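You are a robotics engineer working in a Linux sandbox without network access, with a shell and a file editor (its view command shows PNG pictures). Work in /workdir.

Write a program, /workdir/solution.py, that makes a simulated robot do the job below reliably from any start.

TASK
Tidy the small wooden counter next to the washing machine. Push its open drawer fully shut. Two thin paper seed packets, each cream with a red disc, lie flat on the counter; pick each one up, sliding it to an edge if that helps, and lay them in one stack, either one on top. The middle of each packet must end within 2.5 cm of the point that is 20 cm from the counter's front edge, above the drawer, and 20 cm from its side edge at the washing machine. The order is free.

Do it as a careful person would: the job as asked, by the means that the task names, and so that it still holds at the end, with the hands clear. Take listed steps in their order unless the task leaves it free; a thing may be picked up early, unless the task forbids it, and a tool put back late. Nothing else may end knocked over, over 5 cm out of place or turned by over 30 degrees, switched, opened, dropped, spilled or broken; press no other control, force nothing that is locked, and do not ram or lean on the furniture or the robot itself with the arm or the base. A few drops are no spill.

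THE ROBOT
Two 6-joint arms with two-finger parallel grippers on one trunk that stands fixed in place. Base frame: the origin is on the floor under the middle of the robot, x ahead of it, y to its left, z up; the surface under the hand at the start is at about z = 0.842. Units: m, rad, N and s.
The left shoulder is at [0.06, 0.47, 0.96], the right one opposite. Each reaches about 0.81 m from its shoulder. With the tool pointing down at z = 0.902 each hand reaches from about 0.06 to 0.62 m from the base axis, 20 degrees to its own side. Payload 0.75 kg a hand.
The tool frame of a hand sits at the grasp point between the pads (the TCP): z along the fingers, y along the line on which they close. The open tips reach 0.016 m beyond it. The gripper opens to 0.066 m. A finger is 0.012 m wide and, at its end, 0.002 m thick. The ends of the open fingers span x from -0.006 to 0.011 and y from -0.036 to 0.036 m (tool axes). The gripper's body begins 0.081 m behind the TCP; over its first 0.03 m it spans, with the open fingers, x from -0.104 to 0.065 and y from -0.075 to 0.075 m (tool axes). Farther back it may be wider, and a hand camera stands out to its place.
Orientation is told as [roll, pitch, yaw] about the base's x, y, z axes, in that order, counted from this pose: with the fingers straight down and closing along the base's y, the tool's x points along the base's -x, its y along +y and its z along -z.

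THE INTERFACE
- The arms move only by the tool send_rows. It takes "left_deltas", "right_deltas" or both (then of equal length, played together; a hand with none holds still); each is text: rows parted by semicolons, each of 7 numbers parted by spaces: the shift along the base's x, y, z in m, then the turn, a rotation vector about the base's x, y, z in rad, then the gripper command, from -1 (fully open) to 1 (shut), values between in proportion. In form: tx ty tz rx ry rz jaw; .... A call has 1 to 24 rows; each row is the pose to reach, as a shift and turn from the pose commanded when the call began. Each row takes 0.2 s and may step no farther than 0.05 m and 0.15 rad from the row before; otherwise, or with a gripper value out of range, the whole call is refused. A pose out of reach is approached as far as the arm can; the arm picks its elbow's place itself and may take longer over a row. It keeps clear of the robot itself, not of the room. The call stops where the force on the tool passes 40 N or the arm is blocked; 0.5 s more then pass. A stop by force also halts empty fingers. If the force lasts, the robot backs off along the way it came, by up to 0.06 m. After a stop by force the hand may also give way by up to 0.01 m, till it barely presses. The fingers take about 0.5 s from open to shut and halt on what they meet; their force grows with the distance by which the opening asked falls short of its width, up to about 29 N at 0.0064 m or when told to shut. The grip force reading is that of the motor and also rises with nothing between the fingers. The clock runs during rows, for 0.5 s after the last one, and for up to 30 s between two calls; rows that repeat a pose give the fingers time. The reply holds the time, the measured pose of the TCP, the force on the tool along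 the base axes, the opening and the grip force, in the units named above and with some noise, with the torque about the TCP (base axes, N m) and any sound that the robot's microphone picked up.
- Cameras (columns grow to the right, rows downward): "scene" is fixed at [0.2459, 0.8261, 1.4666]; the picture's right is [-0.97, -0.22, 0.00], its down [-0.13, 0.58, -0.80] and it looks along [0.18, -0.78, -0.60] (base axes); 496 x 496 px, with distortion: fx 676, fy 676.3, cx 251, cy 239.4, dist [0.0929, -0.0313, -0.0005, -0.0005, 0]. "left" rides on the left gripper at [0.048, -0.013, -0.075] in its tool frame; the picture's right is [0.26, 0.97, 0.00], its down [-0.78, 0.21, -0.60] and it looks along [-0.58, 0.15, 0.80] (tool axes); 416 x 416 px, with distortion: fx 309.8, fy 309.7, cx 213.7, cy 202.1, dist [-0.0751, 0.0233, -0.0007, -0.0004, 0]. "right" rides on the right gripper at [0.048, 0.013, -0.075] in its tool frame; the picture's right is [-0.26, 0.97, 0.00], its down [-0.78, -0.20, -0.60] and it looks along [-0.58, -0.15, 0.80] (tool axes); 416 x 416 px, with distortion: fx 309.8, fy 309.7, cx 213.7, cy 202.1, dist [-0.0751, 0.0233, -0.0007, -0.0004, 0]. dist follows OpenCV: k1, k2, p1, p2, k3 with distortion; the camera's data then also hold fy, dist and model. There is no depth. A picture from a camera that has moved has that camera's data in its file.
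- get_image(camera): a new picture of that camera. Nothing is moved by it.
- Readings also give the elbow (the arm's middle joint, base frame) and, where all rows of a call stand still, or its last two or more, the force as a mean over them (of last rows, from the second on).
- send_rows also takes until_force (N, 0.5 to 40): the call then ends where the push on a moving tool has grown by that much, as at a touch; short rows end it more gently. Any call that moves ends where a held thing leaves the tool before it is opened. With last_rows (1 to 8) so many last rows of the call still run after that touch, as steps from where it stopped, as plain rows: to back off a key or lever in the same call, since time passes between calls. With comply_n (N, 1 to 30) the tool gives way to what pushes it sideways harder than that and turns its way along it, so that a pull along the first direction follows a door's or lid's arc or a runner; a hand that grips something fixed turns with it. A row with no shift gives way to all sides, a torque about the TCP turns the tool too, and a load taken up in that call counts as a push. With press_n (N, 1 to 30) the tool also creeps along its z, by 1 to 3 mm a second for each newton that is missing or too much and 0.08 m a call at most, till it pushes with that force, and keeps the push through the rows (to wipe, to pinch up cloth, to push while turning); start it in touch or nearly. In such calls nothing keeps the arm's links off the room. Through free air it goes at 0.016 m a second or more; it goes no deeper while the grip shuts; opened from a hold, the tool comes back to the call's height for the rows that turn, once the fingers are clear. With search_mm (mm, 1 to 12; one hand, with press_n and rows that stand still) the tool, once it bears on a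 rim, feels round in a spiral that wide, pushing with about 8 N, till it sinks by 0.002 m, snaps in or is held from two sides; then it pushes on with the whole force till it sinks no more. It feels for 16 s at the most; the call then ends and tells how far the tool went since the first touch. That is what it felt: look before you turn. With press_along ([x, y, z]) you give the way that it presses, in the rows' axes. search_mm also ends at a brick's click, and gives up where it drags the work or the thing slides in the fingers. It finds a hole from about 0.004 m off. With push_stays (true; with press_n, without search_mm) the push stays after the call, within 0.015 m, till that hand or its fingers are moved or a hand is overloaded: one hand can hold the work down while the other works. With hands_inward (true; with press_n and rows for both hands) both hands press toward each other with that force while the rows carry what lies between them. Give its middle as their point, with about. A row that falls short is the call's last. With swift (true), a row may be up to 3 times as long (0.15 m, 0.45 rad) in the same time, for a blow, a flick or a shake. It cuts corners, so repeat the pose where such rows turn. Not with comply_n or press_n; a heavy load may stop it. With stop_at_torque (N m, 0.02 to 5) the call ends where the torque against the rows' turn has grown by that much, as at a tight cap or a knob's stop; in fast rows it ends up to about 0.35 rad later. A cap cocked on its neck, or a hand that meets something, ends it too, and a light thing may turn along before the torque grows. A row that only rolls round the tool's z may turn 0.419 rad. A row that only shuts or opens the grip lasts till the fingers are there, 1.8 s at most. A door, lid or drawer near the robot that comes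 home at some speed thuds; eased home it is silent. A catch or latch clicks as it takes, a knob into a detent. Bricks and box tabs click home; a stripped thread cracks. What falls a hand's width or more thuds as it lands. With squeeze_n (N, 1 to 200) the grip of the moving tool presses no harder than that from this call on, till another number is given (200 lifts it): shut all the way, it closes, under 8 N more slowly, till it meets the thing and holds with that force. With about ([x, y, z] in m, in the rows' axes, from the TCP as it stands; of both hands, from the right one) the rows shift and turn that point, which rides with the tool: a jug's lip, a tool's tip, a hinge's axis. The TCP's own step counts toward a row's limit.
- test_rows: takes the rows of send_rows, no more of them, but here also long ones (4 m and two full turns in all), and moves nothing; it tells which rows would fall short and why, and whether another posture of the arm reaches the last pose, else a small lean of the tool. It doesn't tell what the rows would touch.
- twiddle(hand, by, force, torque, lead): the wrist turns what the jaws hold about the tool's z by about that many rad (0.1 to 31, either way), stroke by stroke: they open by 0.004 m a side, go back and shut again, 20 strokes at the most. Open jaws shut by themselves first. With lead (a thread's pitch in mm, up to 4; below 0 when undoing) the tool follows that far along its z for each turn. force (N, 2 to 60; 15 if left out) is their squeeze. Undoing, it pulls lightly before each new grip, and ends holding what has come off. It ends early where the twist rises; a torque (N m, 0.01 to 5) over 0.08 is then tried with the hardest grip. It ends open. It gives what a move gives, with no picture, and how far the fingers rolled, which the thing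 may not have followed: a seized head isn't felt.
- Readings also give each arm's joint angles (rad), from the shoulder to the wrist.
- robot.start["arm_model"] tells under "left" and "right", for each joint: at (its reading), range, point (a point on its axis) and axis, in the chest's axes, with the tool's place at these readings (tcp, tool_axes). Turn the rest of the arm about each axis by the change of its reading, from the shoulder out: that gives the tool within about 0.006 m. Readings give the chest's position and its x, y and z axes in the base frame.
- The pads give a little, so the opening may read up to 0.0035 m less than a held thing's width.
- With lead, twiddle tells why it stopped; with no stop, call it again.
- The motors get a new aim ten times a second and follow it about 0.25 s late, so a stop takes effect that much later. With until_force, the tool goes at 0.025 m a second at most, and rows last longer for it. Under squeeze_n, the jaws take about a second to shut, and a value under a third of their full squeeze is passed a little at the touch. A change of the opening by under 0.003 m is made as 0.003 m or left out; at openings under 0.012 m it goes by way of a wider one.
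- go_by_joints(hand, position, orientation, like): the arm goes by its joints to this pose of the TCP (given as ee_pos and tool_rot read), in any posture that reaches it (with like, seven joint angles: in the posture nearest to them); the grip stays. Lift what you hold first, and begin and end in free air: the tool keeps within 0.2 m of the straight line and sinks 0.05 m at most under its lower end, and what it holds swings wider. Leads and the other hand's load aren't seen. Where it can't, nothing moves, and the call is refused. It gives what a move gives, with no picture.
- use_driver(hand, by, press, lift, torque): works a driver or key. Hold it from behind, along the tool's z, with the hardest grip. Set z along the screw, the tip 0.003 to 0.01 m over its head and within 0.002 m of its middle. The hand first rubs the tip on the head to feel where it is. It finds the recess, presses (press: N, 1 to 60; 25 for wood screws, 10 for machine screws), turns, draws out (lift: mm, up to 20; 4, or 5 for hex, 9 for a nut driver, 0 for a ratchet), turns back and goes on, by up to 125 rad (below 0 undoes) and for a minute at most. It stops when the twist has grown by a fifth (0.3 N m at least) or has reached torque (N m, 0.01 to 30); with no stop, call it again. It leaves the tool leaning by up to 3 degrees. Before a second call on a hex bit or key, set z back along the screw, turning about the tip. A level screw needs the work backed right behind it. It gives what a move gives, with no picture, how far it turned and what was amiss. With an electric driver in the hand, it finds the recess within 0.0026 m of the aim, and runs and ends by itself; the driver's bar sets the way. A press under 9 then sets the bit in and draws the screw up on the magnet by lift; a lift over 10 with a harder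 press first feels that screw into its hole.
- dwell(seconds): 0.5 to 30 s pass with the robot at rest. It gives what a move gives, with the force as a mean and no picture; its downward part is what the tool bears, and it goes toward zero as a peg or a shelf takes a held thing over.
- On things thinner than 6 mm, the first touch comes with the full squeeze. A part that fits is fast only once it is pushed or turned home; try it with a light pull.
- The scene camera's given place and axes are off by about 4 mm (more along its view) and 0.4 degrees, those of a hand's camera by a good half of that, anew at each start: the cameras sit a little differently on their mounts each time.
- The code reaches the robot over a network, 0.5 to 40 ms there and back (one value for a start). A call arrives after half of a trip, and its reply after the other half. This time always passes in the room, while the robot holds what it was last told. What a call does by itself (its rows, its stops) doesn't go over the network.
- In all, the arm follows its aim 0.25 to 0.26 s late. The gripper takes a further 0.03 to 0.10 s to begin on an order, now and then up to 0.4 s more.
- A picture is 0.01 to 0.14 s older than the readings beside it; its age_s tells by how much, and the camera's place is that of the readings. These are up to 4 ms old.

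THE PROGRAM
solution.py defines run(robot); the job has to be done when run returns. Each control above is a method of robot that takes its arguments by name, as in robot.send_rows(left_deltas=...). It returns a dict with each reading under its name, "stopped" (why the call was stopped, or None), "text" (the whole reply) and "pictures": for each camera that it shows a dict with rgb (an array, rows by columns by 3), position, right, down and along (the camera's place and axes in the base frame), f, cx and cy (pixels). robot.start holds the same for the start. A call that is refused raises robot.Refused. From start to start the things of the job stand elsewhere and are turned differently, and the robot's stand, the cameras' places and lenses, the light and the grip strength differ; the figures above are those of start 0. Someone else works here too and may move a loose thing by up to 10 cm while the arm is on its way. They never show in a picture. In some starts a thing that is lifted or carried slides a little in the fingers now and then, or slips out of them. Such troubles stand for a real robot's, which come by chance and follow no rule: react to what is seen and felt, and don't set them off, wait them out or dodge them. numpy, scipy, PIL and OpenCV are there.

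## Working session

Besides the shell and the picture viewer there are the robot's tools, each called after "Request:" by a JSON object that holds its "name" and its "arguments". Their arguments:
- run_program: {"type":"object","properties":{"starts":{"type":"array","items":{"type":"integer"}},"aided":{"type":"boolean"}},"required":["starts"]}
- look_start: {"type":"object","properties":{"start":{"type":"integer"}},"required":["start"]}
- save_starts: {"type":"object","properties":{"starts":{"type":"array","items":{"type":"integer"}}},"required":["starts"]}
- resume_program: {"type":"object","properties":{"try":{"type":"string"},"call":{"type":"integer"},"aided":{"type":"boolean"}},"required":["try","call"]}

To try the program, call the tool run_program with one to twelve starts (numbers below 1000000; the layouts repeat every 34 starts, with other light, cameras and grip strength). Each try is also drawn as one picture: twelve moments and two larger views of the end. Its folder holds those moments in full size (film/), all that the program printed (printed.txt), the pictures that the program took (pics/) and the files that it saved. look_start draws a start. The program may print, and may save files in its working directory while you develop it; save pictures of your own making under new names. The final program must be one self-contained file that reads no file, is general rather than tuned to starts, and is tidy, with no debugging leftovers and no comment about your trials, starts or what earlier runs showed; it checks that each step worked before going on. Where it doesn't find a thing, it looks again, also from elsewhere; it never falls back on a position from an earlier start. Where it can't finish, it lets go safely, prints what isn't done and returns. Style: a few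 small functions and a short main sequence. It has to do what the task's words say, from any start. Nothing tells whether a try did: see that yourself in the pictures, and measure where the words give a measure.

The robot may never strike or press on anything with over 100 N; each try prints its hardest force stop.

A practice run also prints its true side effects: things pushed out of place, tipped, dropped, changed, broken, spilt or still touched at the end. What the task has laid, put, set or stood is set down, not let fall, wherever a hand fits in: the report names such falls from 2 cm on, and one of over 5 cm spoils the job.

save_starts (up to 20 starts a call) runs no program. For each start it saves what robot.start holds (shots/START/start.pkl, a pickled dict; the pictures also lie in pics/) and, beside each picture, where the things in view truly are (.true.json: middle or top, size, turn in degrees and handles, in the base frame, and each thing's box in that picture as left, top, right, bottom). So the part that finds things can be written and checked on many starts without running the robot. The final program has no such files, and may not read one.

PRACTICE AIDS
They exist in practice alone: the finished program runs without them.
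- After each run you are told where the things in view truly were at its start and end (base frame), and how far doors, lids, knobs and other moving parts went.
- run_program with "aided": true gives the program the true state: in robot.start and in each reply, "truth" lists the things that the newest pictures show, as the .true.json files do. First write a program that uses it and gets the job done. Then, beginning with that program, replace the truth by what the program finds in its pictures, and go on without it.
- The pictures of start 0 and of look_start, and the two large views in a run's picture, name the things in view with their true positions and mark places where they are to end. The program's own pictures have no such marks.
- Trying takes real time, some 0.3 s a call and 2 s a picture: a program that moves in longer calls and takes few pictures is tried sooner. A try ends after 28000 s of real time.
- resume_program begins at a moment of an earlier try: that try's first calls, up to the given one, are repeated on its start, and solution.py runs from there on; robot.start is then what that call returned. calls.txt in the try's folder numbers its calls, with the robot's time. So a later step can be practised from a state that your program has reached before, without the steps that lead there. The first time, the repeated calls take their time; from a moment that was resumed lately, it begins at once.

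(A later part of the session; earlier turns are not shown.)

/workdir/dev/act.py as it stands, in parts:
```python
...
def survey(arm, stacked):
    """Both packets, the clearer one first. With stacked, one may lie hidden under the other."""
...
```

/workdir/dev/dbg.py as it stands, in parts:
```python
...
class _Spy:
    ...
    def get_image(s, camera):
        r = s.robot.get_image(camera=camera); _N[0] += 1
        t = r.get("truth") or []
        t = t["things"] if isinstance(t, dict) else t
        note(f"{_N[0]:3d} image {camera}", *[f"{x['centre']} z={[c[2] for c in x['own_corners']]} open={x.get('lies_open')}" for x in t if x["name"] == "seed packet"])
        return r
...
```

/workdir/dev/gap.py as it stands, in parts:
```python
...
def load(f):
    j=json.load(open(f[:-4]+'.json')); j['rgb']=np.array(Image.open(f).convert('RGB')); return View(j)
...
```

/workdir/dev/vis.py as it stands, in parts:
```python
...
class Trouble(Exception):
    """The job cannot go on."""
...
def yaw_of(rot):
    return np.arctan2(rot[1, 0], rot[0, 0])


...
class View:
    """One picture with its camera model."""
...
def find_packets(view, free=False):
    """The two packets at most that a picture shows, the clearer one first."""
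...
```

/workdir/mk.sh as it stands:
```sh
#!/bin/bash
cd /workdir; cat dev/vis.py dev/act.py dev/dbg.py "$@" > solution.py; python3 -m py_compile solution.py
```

```bash
cd /workdir && cat dev/vis.py dev/act.py | cmp - solution.py && cp solution.py dev/final_v3.py; head -c 900 runs/024_start612248/calls.txt; echo; wc -l runs/024_start612248/calls.txt; cat > dev/story.py <<'E'
import glob,json,sys,numpy as np
from PIL import Image
sys.path.insert(0,'/workdir/dev')
import final_v3 as S
d=sys.argv[1]
for p in sorted(glob.glob(d+'/pics/*_scene.png')+glob.glob(d+'/pics/*_left.png')):
    j=json.load(open(p[:-4]+'.json')); j['rgb']=np.array(Image.open(p).convert('RGB'))
    v=S.View(j); pk=S.find_packets(v,free='left' in p)
    print(p.split('/')[-1],*[f"{np.round(k.pos*1000).astype(int).tolist()} y{np.degrees(S.yaw_of(k.rot)):.0f} s{k.support:.2f}" for k in pk])
E
python3 dev/story.py runs/024_start612248
```

```text
1 3.0 s send_rows
2 6.1 s send_rows
3 9.1 s send_rows
4 12.2 s send_rows
5 12.2 s get_image
6 15.7 s send_rows
7 18.6 s send_rows
8 21.8 s send_rows
9 26.1 s send_rows
10 30.6 s send_rows
11 35.9 s send_rows
12 39.9 s send_rows
13 43.3 s send_rows
14 45.0 s send_rows
15 47.1 s send_rows
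16 50.2 s send_rows
17 53.2 s send_rows
18 53.2 s get_image
19 54.4 s send_rows
20 54.4 s get_image
21 57.0 s send_rows
22 58.1 s send_rows
23 58.1 s get_image
24 59.4 s send_rows
25 61.9 s send_rows
26 61.9 s get_image
27 64.5 s send_rows
28 65.4 s send_rows
29 65.4 s get_image
30 67.0 s send_rows
31 68.3 s send_rows
32 71.2 s send_rows
33 75.5 s send_rows
34 76.9 s send_rows
35 78.4 s send_rows
36 79.5 s send_rows
37 82.1 s send_rows
38 82.1 s get_image
39 84.9 s send_rows
40 85.8 s send_rows
41 85.8 s get_image
42 87.0 s send_rows
43 88.8 s send_rows
44 90.7 s send_rows
45 92.2 s send_rows
46 94.1 s se
205 runs/024_start612248/calls.txt
000_left.png [546, 225, 875] y-2 s1.00
000_scene.png [523, 0, 856] y-4 s0.96 [534, 243, 856] y-1 s0.69
007_scene.png [523, 0, 856] y-3 s0.97 [534, 243, 856] y-1 s0.71
025_scene.png [523, 0, 856] y-3 s0.97 [534, 243, 856] y-1 s0.72
027_scene.png [523, 0, 856] y-3 s0.97 [534, 243, 856] y-1 s0.72
030_left.png [524, 209, 859] y-6 s0.87 [494, -33, 849] y-6 s0.83
034_scene.png [523, 0, 856] y-3 s0.97 [534, 243, 856] y-1 s0.71
037_left.png [498, -31, 852] y-7 s0.98 [528, 210, 861] y-6 s0.88
049_scene.png [523, 0, 856] y-4 s0.97 [434, 191, 856] y1 s0.69
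052_left.png [421, 147, 858] y-4 s0.78 [502, -64, 856] y-7 s0.75
068_scene.png [523, 0, 856] y-3 s0.97 [631, 140, 856] y-3 s0.77
071_left.png [509, -15, 847] y-6 s0.76 [622, 115, 859] y-4 s0.73
075_scene.png [523, 0, 856] y-3 s0.97 [631, 140, 856] y-3 s0.78
078_left.png [623, 114, 859] y-4 s0.84 [508, -16, 847] y-6 s0.76
090_scene.png [523, 0, 856] y-3 s0.97 [622, 129, 856] y-3 s0.86
093_left.png [513, -27, 861] y-6 s0.85
104_scene.png [622, 129, 856] y-3 s0.83 [435, 63, 856] y2 s0.74
107_left.png [423, 22, 864] y-4 s0.81
121_scene.png [624, 147, 856] y-3 s0.73
124_left.png [615, 116, 862] y-5 s0.78 [649, 103, 864] y-30 s0.57
136_scene.png [501, 149, 856] y1 s0.87 [660, 135, 856] y-28 s0.72
139_left.png [652, 114, 855] y-28 s0.71
142_scene.png [501, 149, 856] y1 s0.88 [660, 135, 856] y-28 s0.69
145_left.png [651, 114, 855] y-28 s0.86
157_scene.png [635, 46, 856] y-16 s0.93 [501, 149, 856] y1 s0.89
160_left.png [626, 26, 858] y-16 s0.82
170_scene.png [502, 62, 856] y2 s0.98 [501, 149, 856] y1 s0.89
173_left.png [494, 117, 862] y-2 s0.91 [488, 30, 860] y-0 s0.90
176_scene.png [502, 61, 856] y2 s0.98 [501, 149, 856] y1 s0.88
179_left.png [489, 31, 861] y-0 s0.85 [494, 117, 863] y-3 s0.84
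189_scene.png [502, 61, 856] y2 s0.98 [436, 147, 856] y2 s0.71
192_left.png [485, 10, 863] y-1 s0.98 [425, 104, 861] y-4 s0.79
205_scene.png [502, 61, 856] y2 s0.97 [630, 139, 856] y-4 s0.77
208_left.png [494, 32, 862] y-1 s0.92
218_scene.png [630, 139, 856] y-5 s0.78 [436, 60, 856] y1 s0.69
221_left.png [422, 19, 864] y-4 s0.79 [628, 80, 874] y-9 s0.54
234_scene.png [626, 141, 856] y-2 s0.54
```

View /workdir/runs/024_start612248/film.png

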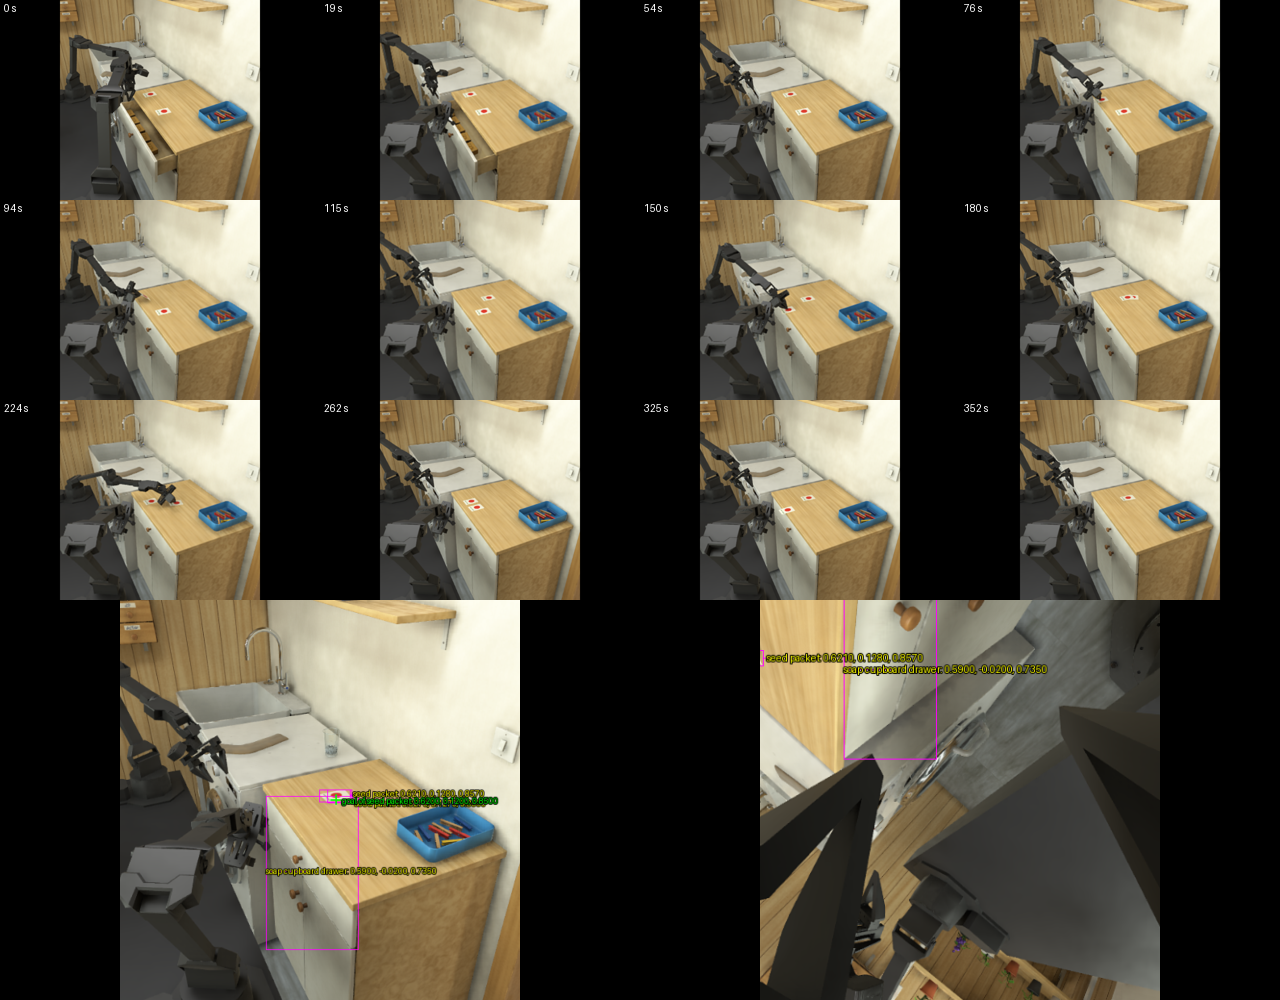

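```bash
cd /workdir && python3 - <<'E'
from PIL import Image
d='runs/024_start612248/pics/'
a=[Image.open(d+'104_scene.png').crop((160,190,320,350)).resize((416,416),Image.LANCZOS),Image.open(d+'121_scene.png').crop((160,190,320,350)).resize((416,416),Image.LANCZOS),Image.open(d+'124_left.png')]
o=Image.new('RGB',(416*3,416))
for i,x in enumerate(a): o.paste(x,(416*i,0))
o.save('dev/tmp.png')
E
cat > dev/x11.py <<'E'
_send = _Spy.send_rows
def _spy_send(s, **kw):
    r = _send(s, **kw)
    if any(f.name == "lay_down" for f in traceback.extract_stack()):
        s.get_image("scene")
    return r
_Spy.send_rows = _spy_send
_lay = lay_down
_n = [0]
def lay_down(*a):
    _lay(*a); _n[0] += 1
    if _n[0] == 2:
        survey(a[0], True); raise Trouble("enough")
E
./mk.sh dev/x11.py
```

```text
(no output)
```

View /workdir/dev/tmp.png

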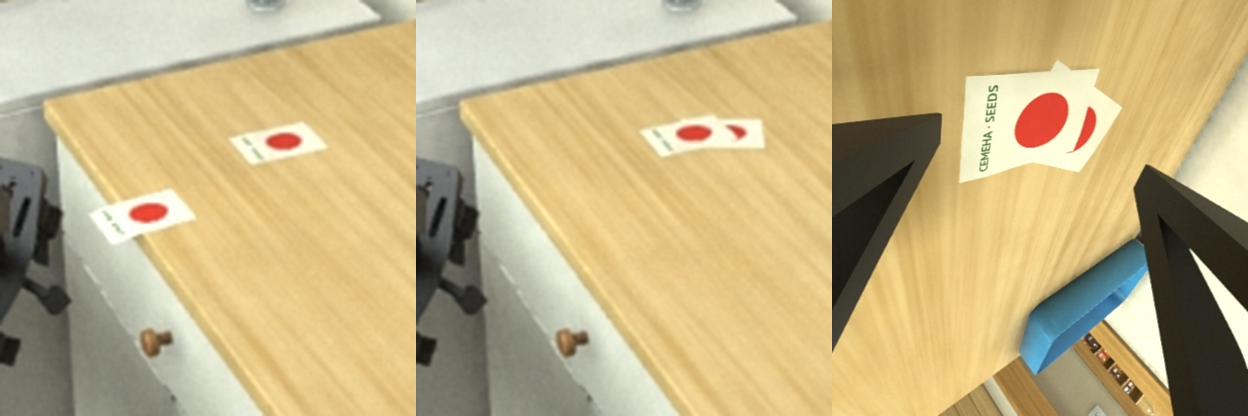

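Request:
{"name": "run_program", "arguments": {"starts": [612248], "aided": true}}

```text
start 612248: the program ran to its end; ended at 165 s after 101 calls; force stops 1, the hardest at 40 N; side effects: none; picture: runs/025_start612248/film.png
truly, at the start (base frame, m): soap cupboard drawer middle [0.47, -0.02, 0.735], slid to 0.12 (shut 0.0, open 0.336); seed packet middle [0.53, 0.23, 0.856], its own corners [[0.575, 0.199, 0.855], [0.576, 0.259, 0.855], [0.486, 0.261, 0.855], [0.485, 0.201, 0.855]], 100% lying open; folding top top [0.65, -0.02, 0.855], turned -90.0 degrees; seed packet middle [0.52, -0.01, 0.856], its own corners [[0.563, -0.042, 0.855], [0.567, 0.017, 0.855], [0.477, 0.022, 0.855], [0.473, -0.037, 0.855]], 100% lying open; laundry soap bar middle [0.371, 0.133, 0.724], turned -88.0 degrees; laundry soap bar middle [0.371, 0.231, 0.724], turned -88.0 degrees; laundry soap bar middle [0.369, 0.037, 0.724], turned -86.0 degrees; laundry soap bar middle [0.371, -0.059, 0.724], turned -94.0 degrees; washing machine start button middle [0.334, 0.395, 0.76], slid to -0.0 (shut 0.0, open 0.002); laundry soap bar middle [0.37, -0.155, 0.724], turned -86.0 degrees
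truly, at the end (base frame, m): soap cupboard drawer middle [0.59, -0.02, 0.735], slid to -0.0 (shut 0.0, open 0.336); seed packet middle [0.626, 0.125, 0.856], its own corners [[0.67, 0.093, 0.855], [0.673, 0.153, 0.855], [0.583, 0.157, 0.855], [0.58, 0.098, 0.856]], 100% lying open; folding top top [0.65, -0.02, 0.855], turned -90.0 degrees; seed packet middle [0.619, 0.134, 0.856], its own corners [[0.663, 0.103, 0.856], [0.666, 0.163, 0.855], [0.576, 0.166, 0.855], [0.573, 0.106, 0.856]], 100% lying open
truly, parts that move: soap cupboard drawer slides from 0 (shut) to 336 (open) mm: 120 at the start, -0 to 120 on the way, -0 at the end; washing machine start button slides from 0 (shut) to 2 (open) mm: -0 at the start, -0 to -0 on the way, -0 at the end; soap cupboard left door turns from 0 (shut) to 92 (open) degrees: 0 at the start, 0 to 0 on the way, 0 at the end; third peg jaw turns from 0 (shut) to 9 (open) degrees: -0 at the start, -0 to -0 on the way, -0 at the end; second peg jaw turns from 0 (shut) to 9 (open) degrees: -0 at the start, -0 to -0 on the way, -0 at the end; sixth peg jaw turns from 0 (shut) to 9 (open) degrees: -0 at the start, -0 to -0 on the way, -0 at the end; ninth peg jaw turns from 0 (shut) to 9 (open) degrees: -0 at the start, -0 to -0 on the way, -0 at the end; seventh peg jaw turns from 0 (shut) to 9 (open) degrees: -0 at the start, -0 to -0 on the way, -0 at the end
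Not done: stacking the seed packets (enough).
```

```bash
cd /workdir && sed -n 76,112p runs/024_start612248/calls.txt | tr '\n' ';'; echo; grep -v "^ *found" runs/025_start612248/log.txt | cut -c1-220 | sed -E 's/ +/ /g; s/ l [^ ]*>([a-z_]+:[0-9]+) / \1 /; s/ open=1.0//g' | tail -42
```

```text
76 139.7 s send_rows;77 141.4 s send_rows;78 144.3 s send_rows;79 148.8 s send_rows;80 149.7 s send_rows;81 151.2 s send_rows;82 152.3 s send_rows;83 154.5 s send_rows;84 154.5 s get_image;85 157.8 s send_rows;86 158.7 s send_rows;87 158.7 s get_image;88 159.8 s send_rows;89 161.4 s send_rows;90 163.5 s send_rows;91 165.0 s send_rows;92 167.1 s send_rows;93 170.4 s send_rows;94 172.5 s send_rows;95 174.2 s send_rows;96 176.2 s send_rows;97 177.5 s send_rows;98 180.2 s send_rows;99 180.2 s get_image;100 183.0 s send_rows;101 183.9 s send_rows;102 183.9 s get_image;103 185.3 s send_rows;104 186.6 s send_rows;105 189.6 s send_rows;106 192.9 s send_rows;107 195.6 s send_rows;108 196.5 s send_rows;109 197.4 s send_rows;110 198.9 s send_rows;111 200.2 s send_rows;112 202.4 s send_rows;
 66 121.2 _spy_send:671 n=12 tip=[ 0.4938 -0.0167 0.9426] h=-23 d=46 F=[-12 17 -2] o=0.066 g=0 q=[ 1.15 -0.57 0.74] 
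 67 122.1 _spy_send:671 n= 2 tip=[ 0.4954 -0.0165 0.9221] h=-24 d=45 F=[ 2 -4 5] o=0.066 g=0 q=[ 1.21 -0.62 0.67] 
 68 image left [0.626, 0.125, 0.856] z=[0.855, 0.855, 0.855, 0.856] [0.52, -0.01, 0.856] z=[0.855, 0.855, 0.855, 0.855]
bias [-10, -26, 5] now [-10, -25, 5]
 69 123.5 _spy_send:671 n= 4 tip=[ 0.5127 -0.0266 0.8952] h=-24 d=48 F=[-15 20 0] o=0.0 g=24 q=[ 1.05 -0.51 0.73] 
 70 124.8 _spy_send:671 n= 4 tip=[ 0.5128 -0.0256 0.8715] h=-24 d=49 F=[ 2 -4 5] o=0.0 g=25 q=[ 1.06 -0.53 0.69] 
 71 127.7 _spy_send:671 n=12 tip=[ 0.5146 -0.0267 0.8628] h=-25 d=48 F=[-1 1 8] o=0.0 g=24 q=[ 1.08 -0.56 0.66] 
 72 132.0 _spy_send:671 n=19 tip=[0.4365 0.0331 0.8615] h=-21 d=52 F=[ 11 -12 9] o=0.0 g=24 q=[ 1.56 -0.7 0.59] 
 73 133.1 _spy_send:671 n= 3 tip=[0.4325 0.0345 0.8618] h=-21 d=53 F=[ 10 -11 9] o=0.0 g=24 q=[ 1.57 -0.69 0.6 ] 
 74 133.8 _spy_send:671 n= 1 tip=[0.4302 0.0352 0.8616] h=-21 d=53 F=[ 10 -12 9] o=0.0 g=24 q=[ 1.57 -0.68 0.6 ] 
 75 135.4 _spy_send:671 n= 5 tip=[0.424 0.0348 0.8809] h=-21 d=55 F=[ 0 2 -9] o=0.0 g=24 q=[ 1.55 -0.6 0.67] 
note slide to [13, -270] spin 3 grab [0, 0, 0] bias [-10, -26, 5] sight 0
 76 136.5 _spy_send:671 n= 3 tip=[0.4143 0.0371 0.9455] h=-21 d=55 F=[ 1 0 -9] o=0.0 g=25 q=[ 1.49 -0.51 0.82] 
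 77 138.6 _spy_send:671 n= 8 tip=[0.2409 0.1875 0.982 ] h=-52 d=51 F=[ 5 -10 1] o=0.0658 g=0 q=[ 2.39 -0.2 0.55] 
 78 image scene [0.626, 0.125, 0.856] z=[0.855, 0.855, 0.855, 0.856] [0.43, 0.051, 0.855] z=[0.855, 0.855, 0.851, 0.852]
survey @78 [208, -196, -3, 0.79] [11, -271, 3, 0.73]
 79 141.6 _spy_send:671 n=12 tip=[0.3747 0.0363 0.9437] h=4 d=25 F=[-3 15 2] o=0.0658 g=0 q=[ 1.57 -1.26 1.19] 
 80 142.5 _spy_send:671 n= 2 tip=[0.3727 0.034 0.9224] h=3 d=25 F=[ 1 -4 4] o=0.0658 g=0 q=[ 1.59 -1.3 1.18] 
 81 image left [0.626, 0.125, 0.856] z=[0.855, 0.855, 0.855, 0.856] [0.43, 0.051, 0.855] z=[0.855, 0.855, 0.851, 0.852]
bias [-12, -41, 8] now [-10, -26, 5]
 82 143.7 _spy_send:671 n= 3 tip=[0.3657 0.0167 0.9085] h=3 d=25 F=[-3 17 2] o=0.0658 g=0 q=[ 1.52 -1.28 1.19] 
 83 145.2 _spy_send:671 n= 5 tip=[0.3658 0.018 0.8725] h=3 d=25 F=[ 1 -4 5] o=0.0658 g=0 q=[ 1.54 -1.32 1.17] 
 84 147.1 _spy_send:671 n= 7 tip=[0.402 0.0204 0.8735] h=3 d=25 F=[-6 14 6] o=0.0658 g=0 q=[ 1.5 -1.35 1.12] 
 85 148.8 _spy_send:671 n= 3 tip=[0.4028 0.0196 0.8731] h=3 d=25 F=[-6 15 4] o=0.0014 g=31 q=[ 1.49 -1.35 1.11] 
note pick True
 86 150.8 _spy_send:671 n= 7 tip=[0.4371 0.0167 0.9079] h=0 d=24 F=[-2 1 -7] o=0.0014 g=31 q=[ 1.46 -1.38 1.04] 
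 87 image scene [0.626, 0.125, 0.856] z=[0.855, 0.855, 0.855, 0.856] [0.469, 0.048, 0.883] z=[0.857, 0.855, 0.906, 0.91] open=0.9
 88 154.1 _spy_send:671 n=14 tip=[0.596 0.1069 0.9211] h=-0 d=25 F=[-13 12 2] o=0.0014 g=32 q=[ 1.4 -1.48 0.73] 
 89 image scene [0.626, 0.125, 0.856] z=[0.855, 0.855, 0.855, 0.856] [0.626, 0.139, 0.897] z=[0.871, 0.865, 0.919, 0.925] open=0.87
 90 156.2 _spy_send:671 n= 8 tip=[0.5893 0.1076 0.8834] h=0 d=42 F=[-15 14 1] o=0.0014 g=31 q=[ 1.26 -0.92 0.72] 
 91 image scene [0.626, 0.125, 0.856] z=[0.855, 0.855, 0.855, 0.856] [0.619, 0.133, 0.866] z=[0.856, 0.855, 0.887, 0.891] open=0.96
 92 157.6 _spy_send:671 n= 3 tip=[0.5893 0.1081 0.8824] h=-0 d=42 F=[-9 8 2] o=0.0334 g=0 q=[ 1.26 -0.91 0.72] 
 93 image scene [0.626, 0.125, 0.856] z=[0.855, 0.855, 0.855, 0.856] [0.62, 0.134, 0.862] z=[0.856, 0.855, 0.868, 0.873]
 94 159.5 _spy_send:671 n= 7 tip=[0.5394 0.1081 0.8914] h=0 d=42 F=[ 14 -13 -5] o=0.0334 g=0 q=[ 1.45 -0.98 0.74] 
 95 image scene [0.626, 0.125, 0.856] z=[0.855, 0.855, 0.855, 0.856] [0.619, 0.134, 0.856] z=[0.856, 0.855, 0.855, 0.856]
 96 160.8 _spy_send:671 n= 4 tip=[0.5273 0.1048 0.947 ] h=-0 d=42 F=[ 2 -1 -7] o=0.0334 g=0 q=[ 1.43 -0.88 0.82] 
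 97 image scene [0.626, 0.125, 0.856] z=[0.855, 0.855, 0.855, 0.856] [0.619, 0.134, 0.856] z=[0.856, 0.855, 0.855, 0.856]
 98 163.5 _spy_send:671 n=11 tip=[0.2405 0.1889 0.9824] h=-51 d=52 F=[ 6 -8 1] o=0.066 g=0 q=[ 2.38 -0.22 0.57] 
 99 image scene [0.626, 0.125, 0.856] z=[0.855, 0.855, 0.855, 0.856] [0.619, 0.134, 0.856] z=[0.856, 0.855, 0.855, 0.856]
100 image scene [0.626, 0.125, 0.856] z=[0.855, 0.855, 0.855, 0.856] [0.619, 0.134, 0.856] z=[0.856, 0.855, 0.855, 0.856]
survey @100 [201, -187, -3, 0.56] [207, -198, -3, 0.0]
101 164.5 _spy_send:671 n= 2 tip=[0.24 0.1908 0.9617] h=-50 d=53 F=[1 1 6] o=0.066 g=0 q=[ 2.42 -0.26 0.52] 
```

```bash
cd /workdir && cp dev/final_v3.py solution.py && cat dev/act.py
```

```text
# ---------------------------------------------------------------- moving

def aim(heading, dip, roll=90):
    """Tool axes for fingers that point toward heading and dip below level (degrees).

    At a roll of 90 one finger is above the other, and the camera on their left."""
    heading, dip, roll = np.radians([heading, dip - 90, roll])
    return turn("z", heading) @ turn("y", dip) @ DOWN @ turn("z", roll)


class Arm:
    """One arm, moved in straight lines by the place of its shut fingertips."""

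    def __init__(self, robot, side):
        self.robot, self.side = robot, side
        model = robot.start["arm_model"][side]
        self.zero, self.pivots, self.axes = (np.array(model[key])[JOINTS] for key in ("at", "point", "axis"))
        self.tool, self.jaw = np.array(model["tcp"]), OPEN
        self.slack = np.zeros(6)    # the way each joint last turned, from -1 to 1
        self.bias = np.zeros(3)     # from a place as the scene camera gives it to the same place in the readings
        self.sight = 0.003          # from a height as the hand's camera gives it to the same height in the readings
        self.read(robot.start)

    def read(self, reply):
        self.rot = turn("xyz", reply[self.side + "_tool_rot"]) @ DOWN
        self.tip = reply[self.side + "_ee_pos"] + TIP * self.rot[:, 2]
        self.joints = np.array(reply[self.side + "_joint angles"])[JOINTS]
        self.holding = self.jaw == SHUT and PAPER / 2 < reply[self.side + "_opening"] < 4 * PAPER

    def look(self, camera):
        return View(self.robot.get_image(camera=camera)["pictures"][camera])

    def jacobian(self, joints):
        rot, shift, pivots, axes = np.eye(3), np.zeros(3), [], []
        for pivot, axis, angle in zip(self.pivots, self.axes, joints - self.zero):
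            pivots.append(rot @ pivot + shift)
            axes.append(rot @ axis)
            step = Rotation.from_rotvec(axis * angle).as_matrix()
            rot, shift = rot @ step, shift + rot @ (pivot - step @ pivot)
        return np.vstack([np.cross(axes, rot @ self.tool + shift - pivots).T, np.transpose(axes)])

    def way_to(self, tip, rot):
        """Shift of the TCP and rotation vector from here to a pose."""
        return np.r_[tip - self.tip - TIP * (rot - self.rot)[:, 2], Rotation.from_matrix(rot @ self.rot.T).as_rotvec()]

    def rows_along(self, step, count, play):
        """Rows of equal steps, with an extra one that takes up the play wherever a joint reverses."""
        rows, joints = [STILL], self.joints
        for _ in range(count):
            jacobian = self.jacobian(joints)
            change = np.linalg.solve(jacobian.T @ jacobian + 1e-4 * np.eye(6), jacobian.T @ step)
            slack = np.clip(self.slack + change / 0.001, -1, 1)
            if abs(slack - self.slack).max() > 0.3:
                rows.append(rows[-1] + jacobian @ (play * (slack - self.slack)))
                self.slack = slack
            rows.append(rows[-1] + step)
            joints = joints + change
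        return rows[1:25]

    def send(self, rows, **options):
        """Play rows; False if the call was stopped."""
        text = "; ".join(" ".join(f"{value:.5f}" for value in (*row, self.jaw)) for row in rows)
        reply = self.robot.send_rows(**{self.side + "_deltas": text}, **options)
        self.read(reply)
        if reply["stopped"]:
            self.slack = np.zeros(6)
        return not reply["stopped"]

    def move(self, tip, rot, step=0.03, **options):
        """Go to a pose, by step metres a row; False if stopped on the way."""
        way = self.way_to(tip, rot)
        count = max(np.linalg.norm(way[:3]) / step, np.linalg.norm(way[3:]) / min(10 * step, 0.12), 0.1)
        calls = int(np.ceil(count / 18))
        count, play = int(np.ceil(count / calls)), 0 if "press_n" in options else PLAY
        return all(self.send(self.rows_along(self.way_to(tip, rot) / (count * left), count, play), **options)
                   for left in range(calls, 0, -1))

    def reach(self, tip, rot, step=0.03, within=0.003):
        """Move, and correct what the soft joints leave over; False if stopped or still well short."""
        for _ in range(4):
            if not self.move(tip, rot, step):
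                return False
            if np.linalg.norm(self.tip - tip) < within:
                break
        return np.linalg.norm(self.tip - tip) < 0.012

    def grip(self, jaw):
        self.jaw = jaw
        self.send([STILL] * 3)

    def touch(self, spot, rot):
        """Set the shut fingertips down on a spot with a light push; True if they bear on the worktop."""
        self.jaw = SHUT
        return (self.move(spot + 0.033 * UP, rot, 0.015) and self.reach(spot + 0.011 * UP, rot, 0.008, 0.005)
                and self.send([STILL] * 12, **PRESS) and abs(self.tip[2] - TOP_Z) < 0.015)

    def drag(self, shift, rot):
        """Shift the fingertips, keeping up their push. They stop short, as the springy arm goes on when it lifts."""
        end = self.tip + shift * max(0, 1 - 0.004 / np.linalg.norm(shift))
        for _ in range(3):
            if not self.move(np.r_[end[:2], self.tip[2]], rot, 0.006, **PRESS) or apart(self.tip, end) < 0.002:
                break
        self.slack[1] = 1

    def lift_off(self):
        """Raise the fingertips straight up; at full stretch, that takes tilting them toward level."""
        above = self.tip + 0.03 * UP
        self.move(above, self.rot, 0.008)
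        if self.tip[2] < above[2] - 0.018:
            self.move(above, Rotation.from_rotvec(0.2 * np.cross(self.rot[:, 2], UP)).as_matrix() @ self.rot, 0.008)

    def set_down(self, spot):
        """Lower a held packet at a spot, far end first; part the fingers and draw them back from over and under it."""
        heading = np.arctan2(self.rot[1, 2], self.rot[0, 2])
        if self.holding:
            self.reach(np.r_[spot[:2], TOP_Z + self.bias[2] + 0.023], aim(np.degrees(heading), 42), 0.006)
        self.grip(AJAR)
        self.move(self.tip - 0.05 * turn("z", heading)[:, 0] + 0.012 * UP, self.rot, 0.01)

    def park(self, place=PARKING[0]):
        """Rise clear of the counter and draw back out of the scene camera's way."""
        x, y, heading, roll = np.r_[place, 90] * (1 if self.side == "left" else [1, -1, -1, -1])
        if self.tip[2] < TOP_Z + 0.07:
            self.move(np.r_[(self.tip - 0.02 * self.rot[:, 2])[:2], TOP_Z + 0.09], self.rot)
        self.jaw = OPEN
        self.move(np.array([x, y, TOP_Z + 0.11]), aim(heading, 52, roll), 0.04)


# ---------------------------------------------------------------- looking

def scene_views(arm):
    """Pictures from the scene camera, with the arm parked in one place and then in another."""
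    for place in PARKING:
        arm.park(place)
        yield arm.look("scene")


def hand_views(arm):
    """Pictures from the hand's camera, from several places above the counter's front."""
    for y in (0.20, 0.12, 0.04):
        arm.move(np.array([0.28, y, TOP_Z + 0.22]), DOWN, 0.04)
        yield arm.look(arm.side)


def seek_front(views, drawer):
    """The first of these pictures that shows the front of the drawer or of the worktop, and that front."""
    for view in views:
        front = find_front(view, drawer)
        if front:
            return view, front
    raise Trouble(f"the {'drawer' if drawer else 'worktop'} is nowhere to be seen")


def survey(arm, stacked):
    """Both packets, the clearer one first. With stacked, one may lie hidden under the other."""
    for view in scene_views(arm):
        packets = find_packets(view)
        if len(packets) == 1 and stacked:
            packets += [p for p in [packet_under(view, packets[0])] if apart(p.pos, packets[0].pos) < 0.06]
        if len(packets) == 2:
            return packets
    for view in hand_views(arm):
        for seen in find_packets(view, free=True):
            if all(apart(seen.pos - arm.bias, known.pos) > 0.07 for known in packets):
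                packets.append(Packet(np.r_[seen.pos[:2], TOP_Z + PAPER], seen.rot, 0))
        if len(packets) >= 2:
            return packets[:2]
    raise Trouble("a seed packet is nowhere to be seen")


def locate(arm, packet, heading, dip, offset, tolerance):
    """Hover at an offset from a packet and return its middle as the hand's camera sees it.

    None if it is not where it was expected: then it has been moved, or the bias was wrong and is set anew."""
    expected, rot = packet.pos + arm.bias, aim(heading, dip)
    arm.move(expected + offset + 0.09 * UP, rot, 0.04)
    for height in (0.06, 0.10):
        arm.reach(expected + offset + height * UP, rot, within=0.008)
        seen = [p.pos for p in find_packets(arm.look(arm.side), free=True) if np.linalg.norm(p.pos - expected) < 0.07]
        if seen:
            middle = min(seen, key=lambda pos: apart(pos, expected))
            if apart(middle, expected) < tolerance:
                return middle
            arm.bias[:2] = (middle - packet.pos)[:2]
            return None
    arm.bias[:2] = 0
    return None


# ---------------------------------------------------------------- the drawer

def push_drawer(arm, drawer):
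    """Ease the drawer in with the shut fingertips until it goes no farther; returns where they got to."""
    inward = drawer.rot[:, 0]

    def pose(travel):
        tip = drawer.corner + drawer.rot @ [travel - 0.045, -0.17, -0.08]
        return tip, aim(np.degrees(yaw_of(drawer.rot)), np.interp(tip[0], [0.26, 0.38], [82, 45]), 0)

    arm.jaw = SHUT
    if arm.move(pose(0)[0] + 0.17 * UP, pose(0)[1]) and arm.move(*pose(0), 0.015):
        for travel in np.arange(0.034, 0.3, 0.034):
            if not arm.move(*pose(travel), 0.002):
                break
    home = arm.tip
    arm.move(home - 0.06 * inward + 0.02 * UP, arm.rot, 0.015)
    arm.move(np.r_[arm.tip[:2], TOP_Z + 0.11], arm.rot)
    return home


def shut_drawer(arm):
    """Shut the drawer, till touch and picture both put its front at the worktop's; returns the worktop's frame."""
    _, drawer = seek_front(chain(scene_views(arm), hand_views(arm)), True)
    for _ in range(3):
        home = push_drawer(arm, drawer)
        view, counter = seek_front(scene_views(arm), False)
        _, drawer = seek_front(chain([view], scene_views(arm), hand_views(arm)), True)
        felt, seen = depth_and_side(counter, home)[0], depth_and_side(counter, drawer.corner)[0]
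        if abs(felt) < 0.04 and abs(seen) < 0.03:
            arm.bias[0] = felt - 0.005
            return counter
    raise Trouble("the drawer does not go home")


# ---------------------------------------------------------------- the packets

def stance(arm, spot):
    """Heading and dip for pressing on a spot. Far off, they lengthen the reach; close by, they keep the wrist bent."""
    x, y, _ = spot + arm.bias - arm.pivots[0]
    heading = max(np.degrees(np.arctan2(y, x)), np.interp(np.hypot(x, y), [0.58, 0.70, 0.76], [0, -32, -42]))
    return heading, np.interp(np.hypot(x, y), [0.46, 0.66, 0.76], [58, 50, 40])


def slide(arm, packet, target, spin=0.0, grab=0 * UP):
    """Press the shut fingertips on a packet, at grab from its middle, and slide it to target, turning it by spin."""
    start, end = packet.pos + grab, target + turn("z", spin) @ grab
    (heading, dip), (_, end_dip) = stance(arm, start), stance(arm, end)
    middle = locate(arm, packet, heading, 45, grab - 0.02 * turn("z", np.radians(heading))[:, 0], 0.008)
    if middle is None:
        return
    if arm.touch(middle + grab, aim(heading, dip)):
        arm.drag(end - start, turn("z", spin) @ aim(heading, end_dip) @ aim(heading, dip).T @ arm.rot)
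        arm.bias, arm.sight = np.r_[middle[:2], arm.tip[2]] - packet.pos, arm.tip[2] - middle[2]
    arm.lift_off()


def pick_up(arm, packet, counter):
    """Pinch a packet by the end that overhangs the front edge; True if the fingers hold it."""
    heading = yaw_of(counter.rot) + skew(packet, counter)
    along, rot = turn("z", heading)[:, 0], aim(np.degrees(heading), 25)
    middle = locate(arm, packet, np.degrees(heading), 25, -0.05 * along, 0.02)
    if middle is None:
        return False
    bite = middle - BITE * along + (0.008 + arm.sight) * UP
    before = bite - 0.036 * along
    if arm.move(before + 0.035 * UP, rot, 0.015) and arm.reach(before, rot, 0.01) and arm.reach(bite, rot, 0.006):
        arm.grip(SHUT)
    if not arm.holding:
        arm.grip(OPEN)
        arm.move(before, rot, 0.01)
    return arm.holding


def lay_down(arm, goal, counter):
    """Carry the held packet low over the worktop and set it down at the goal, or where the hand is stopped."""
    along, rot = counter.rot[:, 0], aim(np.degrees(yaw_of(counter.rot)), 24)
    rest = goal + arm.bias - (BITE + 0.004) * along
    carried = (arm.move(arm.tip + 0.035 * along + 0.042 * UP, rot, 0.01) and arm.holding
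               and arm.move(rest + 0.008 * along + 0.056 * UP, rot, 0.02))
    arm.set_down(rest if carried else arm.tip)


def grab_for(arm, packet, other):
    """Where to press a packet, from its middle: near the rim if it overlaps the other or lies far off."""
    if apart(packet.pos, other.pos) < 0.065:
        toward = packet.pos - other.pos
    elif apart(packet.pos + arm.bias, arm.pivots[0]) > REACH:
        toward = arm.pivots[0] - packet.pos
    else:
        return 0 * UP
    local = (toward @ packet.rot)[:2]
    return packet.rot[:, :2] @ np.clip(0.07 * local / np.linalg.norm(local), 0.012 - HALF, HALF - 0.012)


def advance(arm, packet, other, counter):
    """Take a loose packet one step on: round the other, into the open, over the edge, or up and to the goal.

    True if it was picked up."""
    (depth, side), (other_depth, other_side) = (depth_and_side(counter, p.pos) for p in (packet, other))
    grab, spin = grab_for(arm, packet, other), np.clip(-skew(packet, counter), -0.6, 0.6)
    ready = packet.support and not grab.any() and abs(spin) < 0.4 and depth < 0.13
    if ready and depth < BRINK + 0.008 and abs(side - np.clip(side, *LANE)) < 0.03:
        if not pick_up(arm, packet, counter):
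            return False
        lay_down(arm, on_counter(counter, *GOAL), counter)
        return True
    if other_depth < depth - 0.02 and abs(side - other_side) < 0.085:
        stop = depth - 0.02, other_side + np.copysign(0.105, side - other_side)
    else:
        stop = BRINK if ready else 0.08, np.clip(side, *LANE)
    slide(arm, packet, on_counter(counter, *stop), spin, grab)
    return False


def stack_packets(arm, counter):
    """Look and take one step at a time, until a look shows one stack at the goal."""
    goal, lifts = on_counter(counter, *GOAL), 0
    for _ in range(24):
        top, under = survey(arm, lifts >= 2)
        near, far = sorted((top, under), key=lambda p: apart(p.pos, goal))
        spread, middle = apart(top.pos, under.pos), (top.pos + under.pos) / 2
        if lifts and spread < 0.02:
            if apart(middle, goal) < 0.01:
                return
            slide(arm, top, top.pos + goal - middle)
        elif spread < 0.065 and not under.support:
            lifts += advance(arm, top, under, counter)
        elif lifts and apart(near.pos, goal) < 0.03:
            if apart(near.pos, goal) > 0.01 and spread > 0.11:
                slide(arm, near, goal)
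            else:
                lifts += advance(arm, far, near, counter)
        elif depth_and_side(counter, far.pos)[0] < 0.03:
            lifts += advance(arm, far, near, counter)
        else:
            lifts += advance(arm, near, far, counter)
    raise Trouble("the packets do not come to lie in one stack at the goal")


def run(robot):
    arm, undone = Arm(robot, "left"), "shutting the drawer and stacking the seed packets"
    try:
        Arm(robot, "right").park()
        counter = shut_drawer(arm)
        undone = "stacking the seed packets"
        stack_packets(arm, counter)
        print("Done: the drawer is shut and the seed packets lie stacked at the goal.")
    except (Trouble, robot.Refused) as trouble:
        print(f"Not done: {undone} ({trouble}).")
        if arm.holding:
            arm.set_down(arm.tip)
        arm.park()
```

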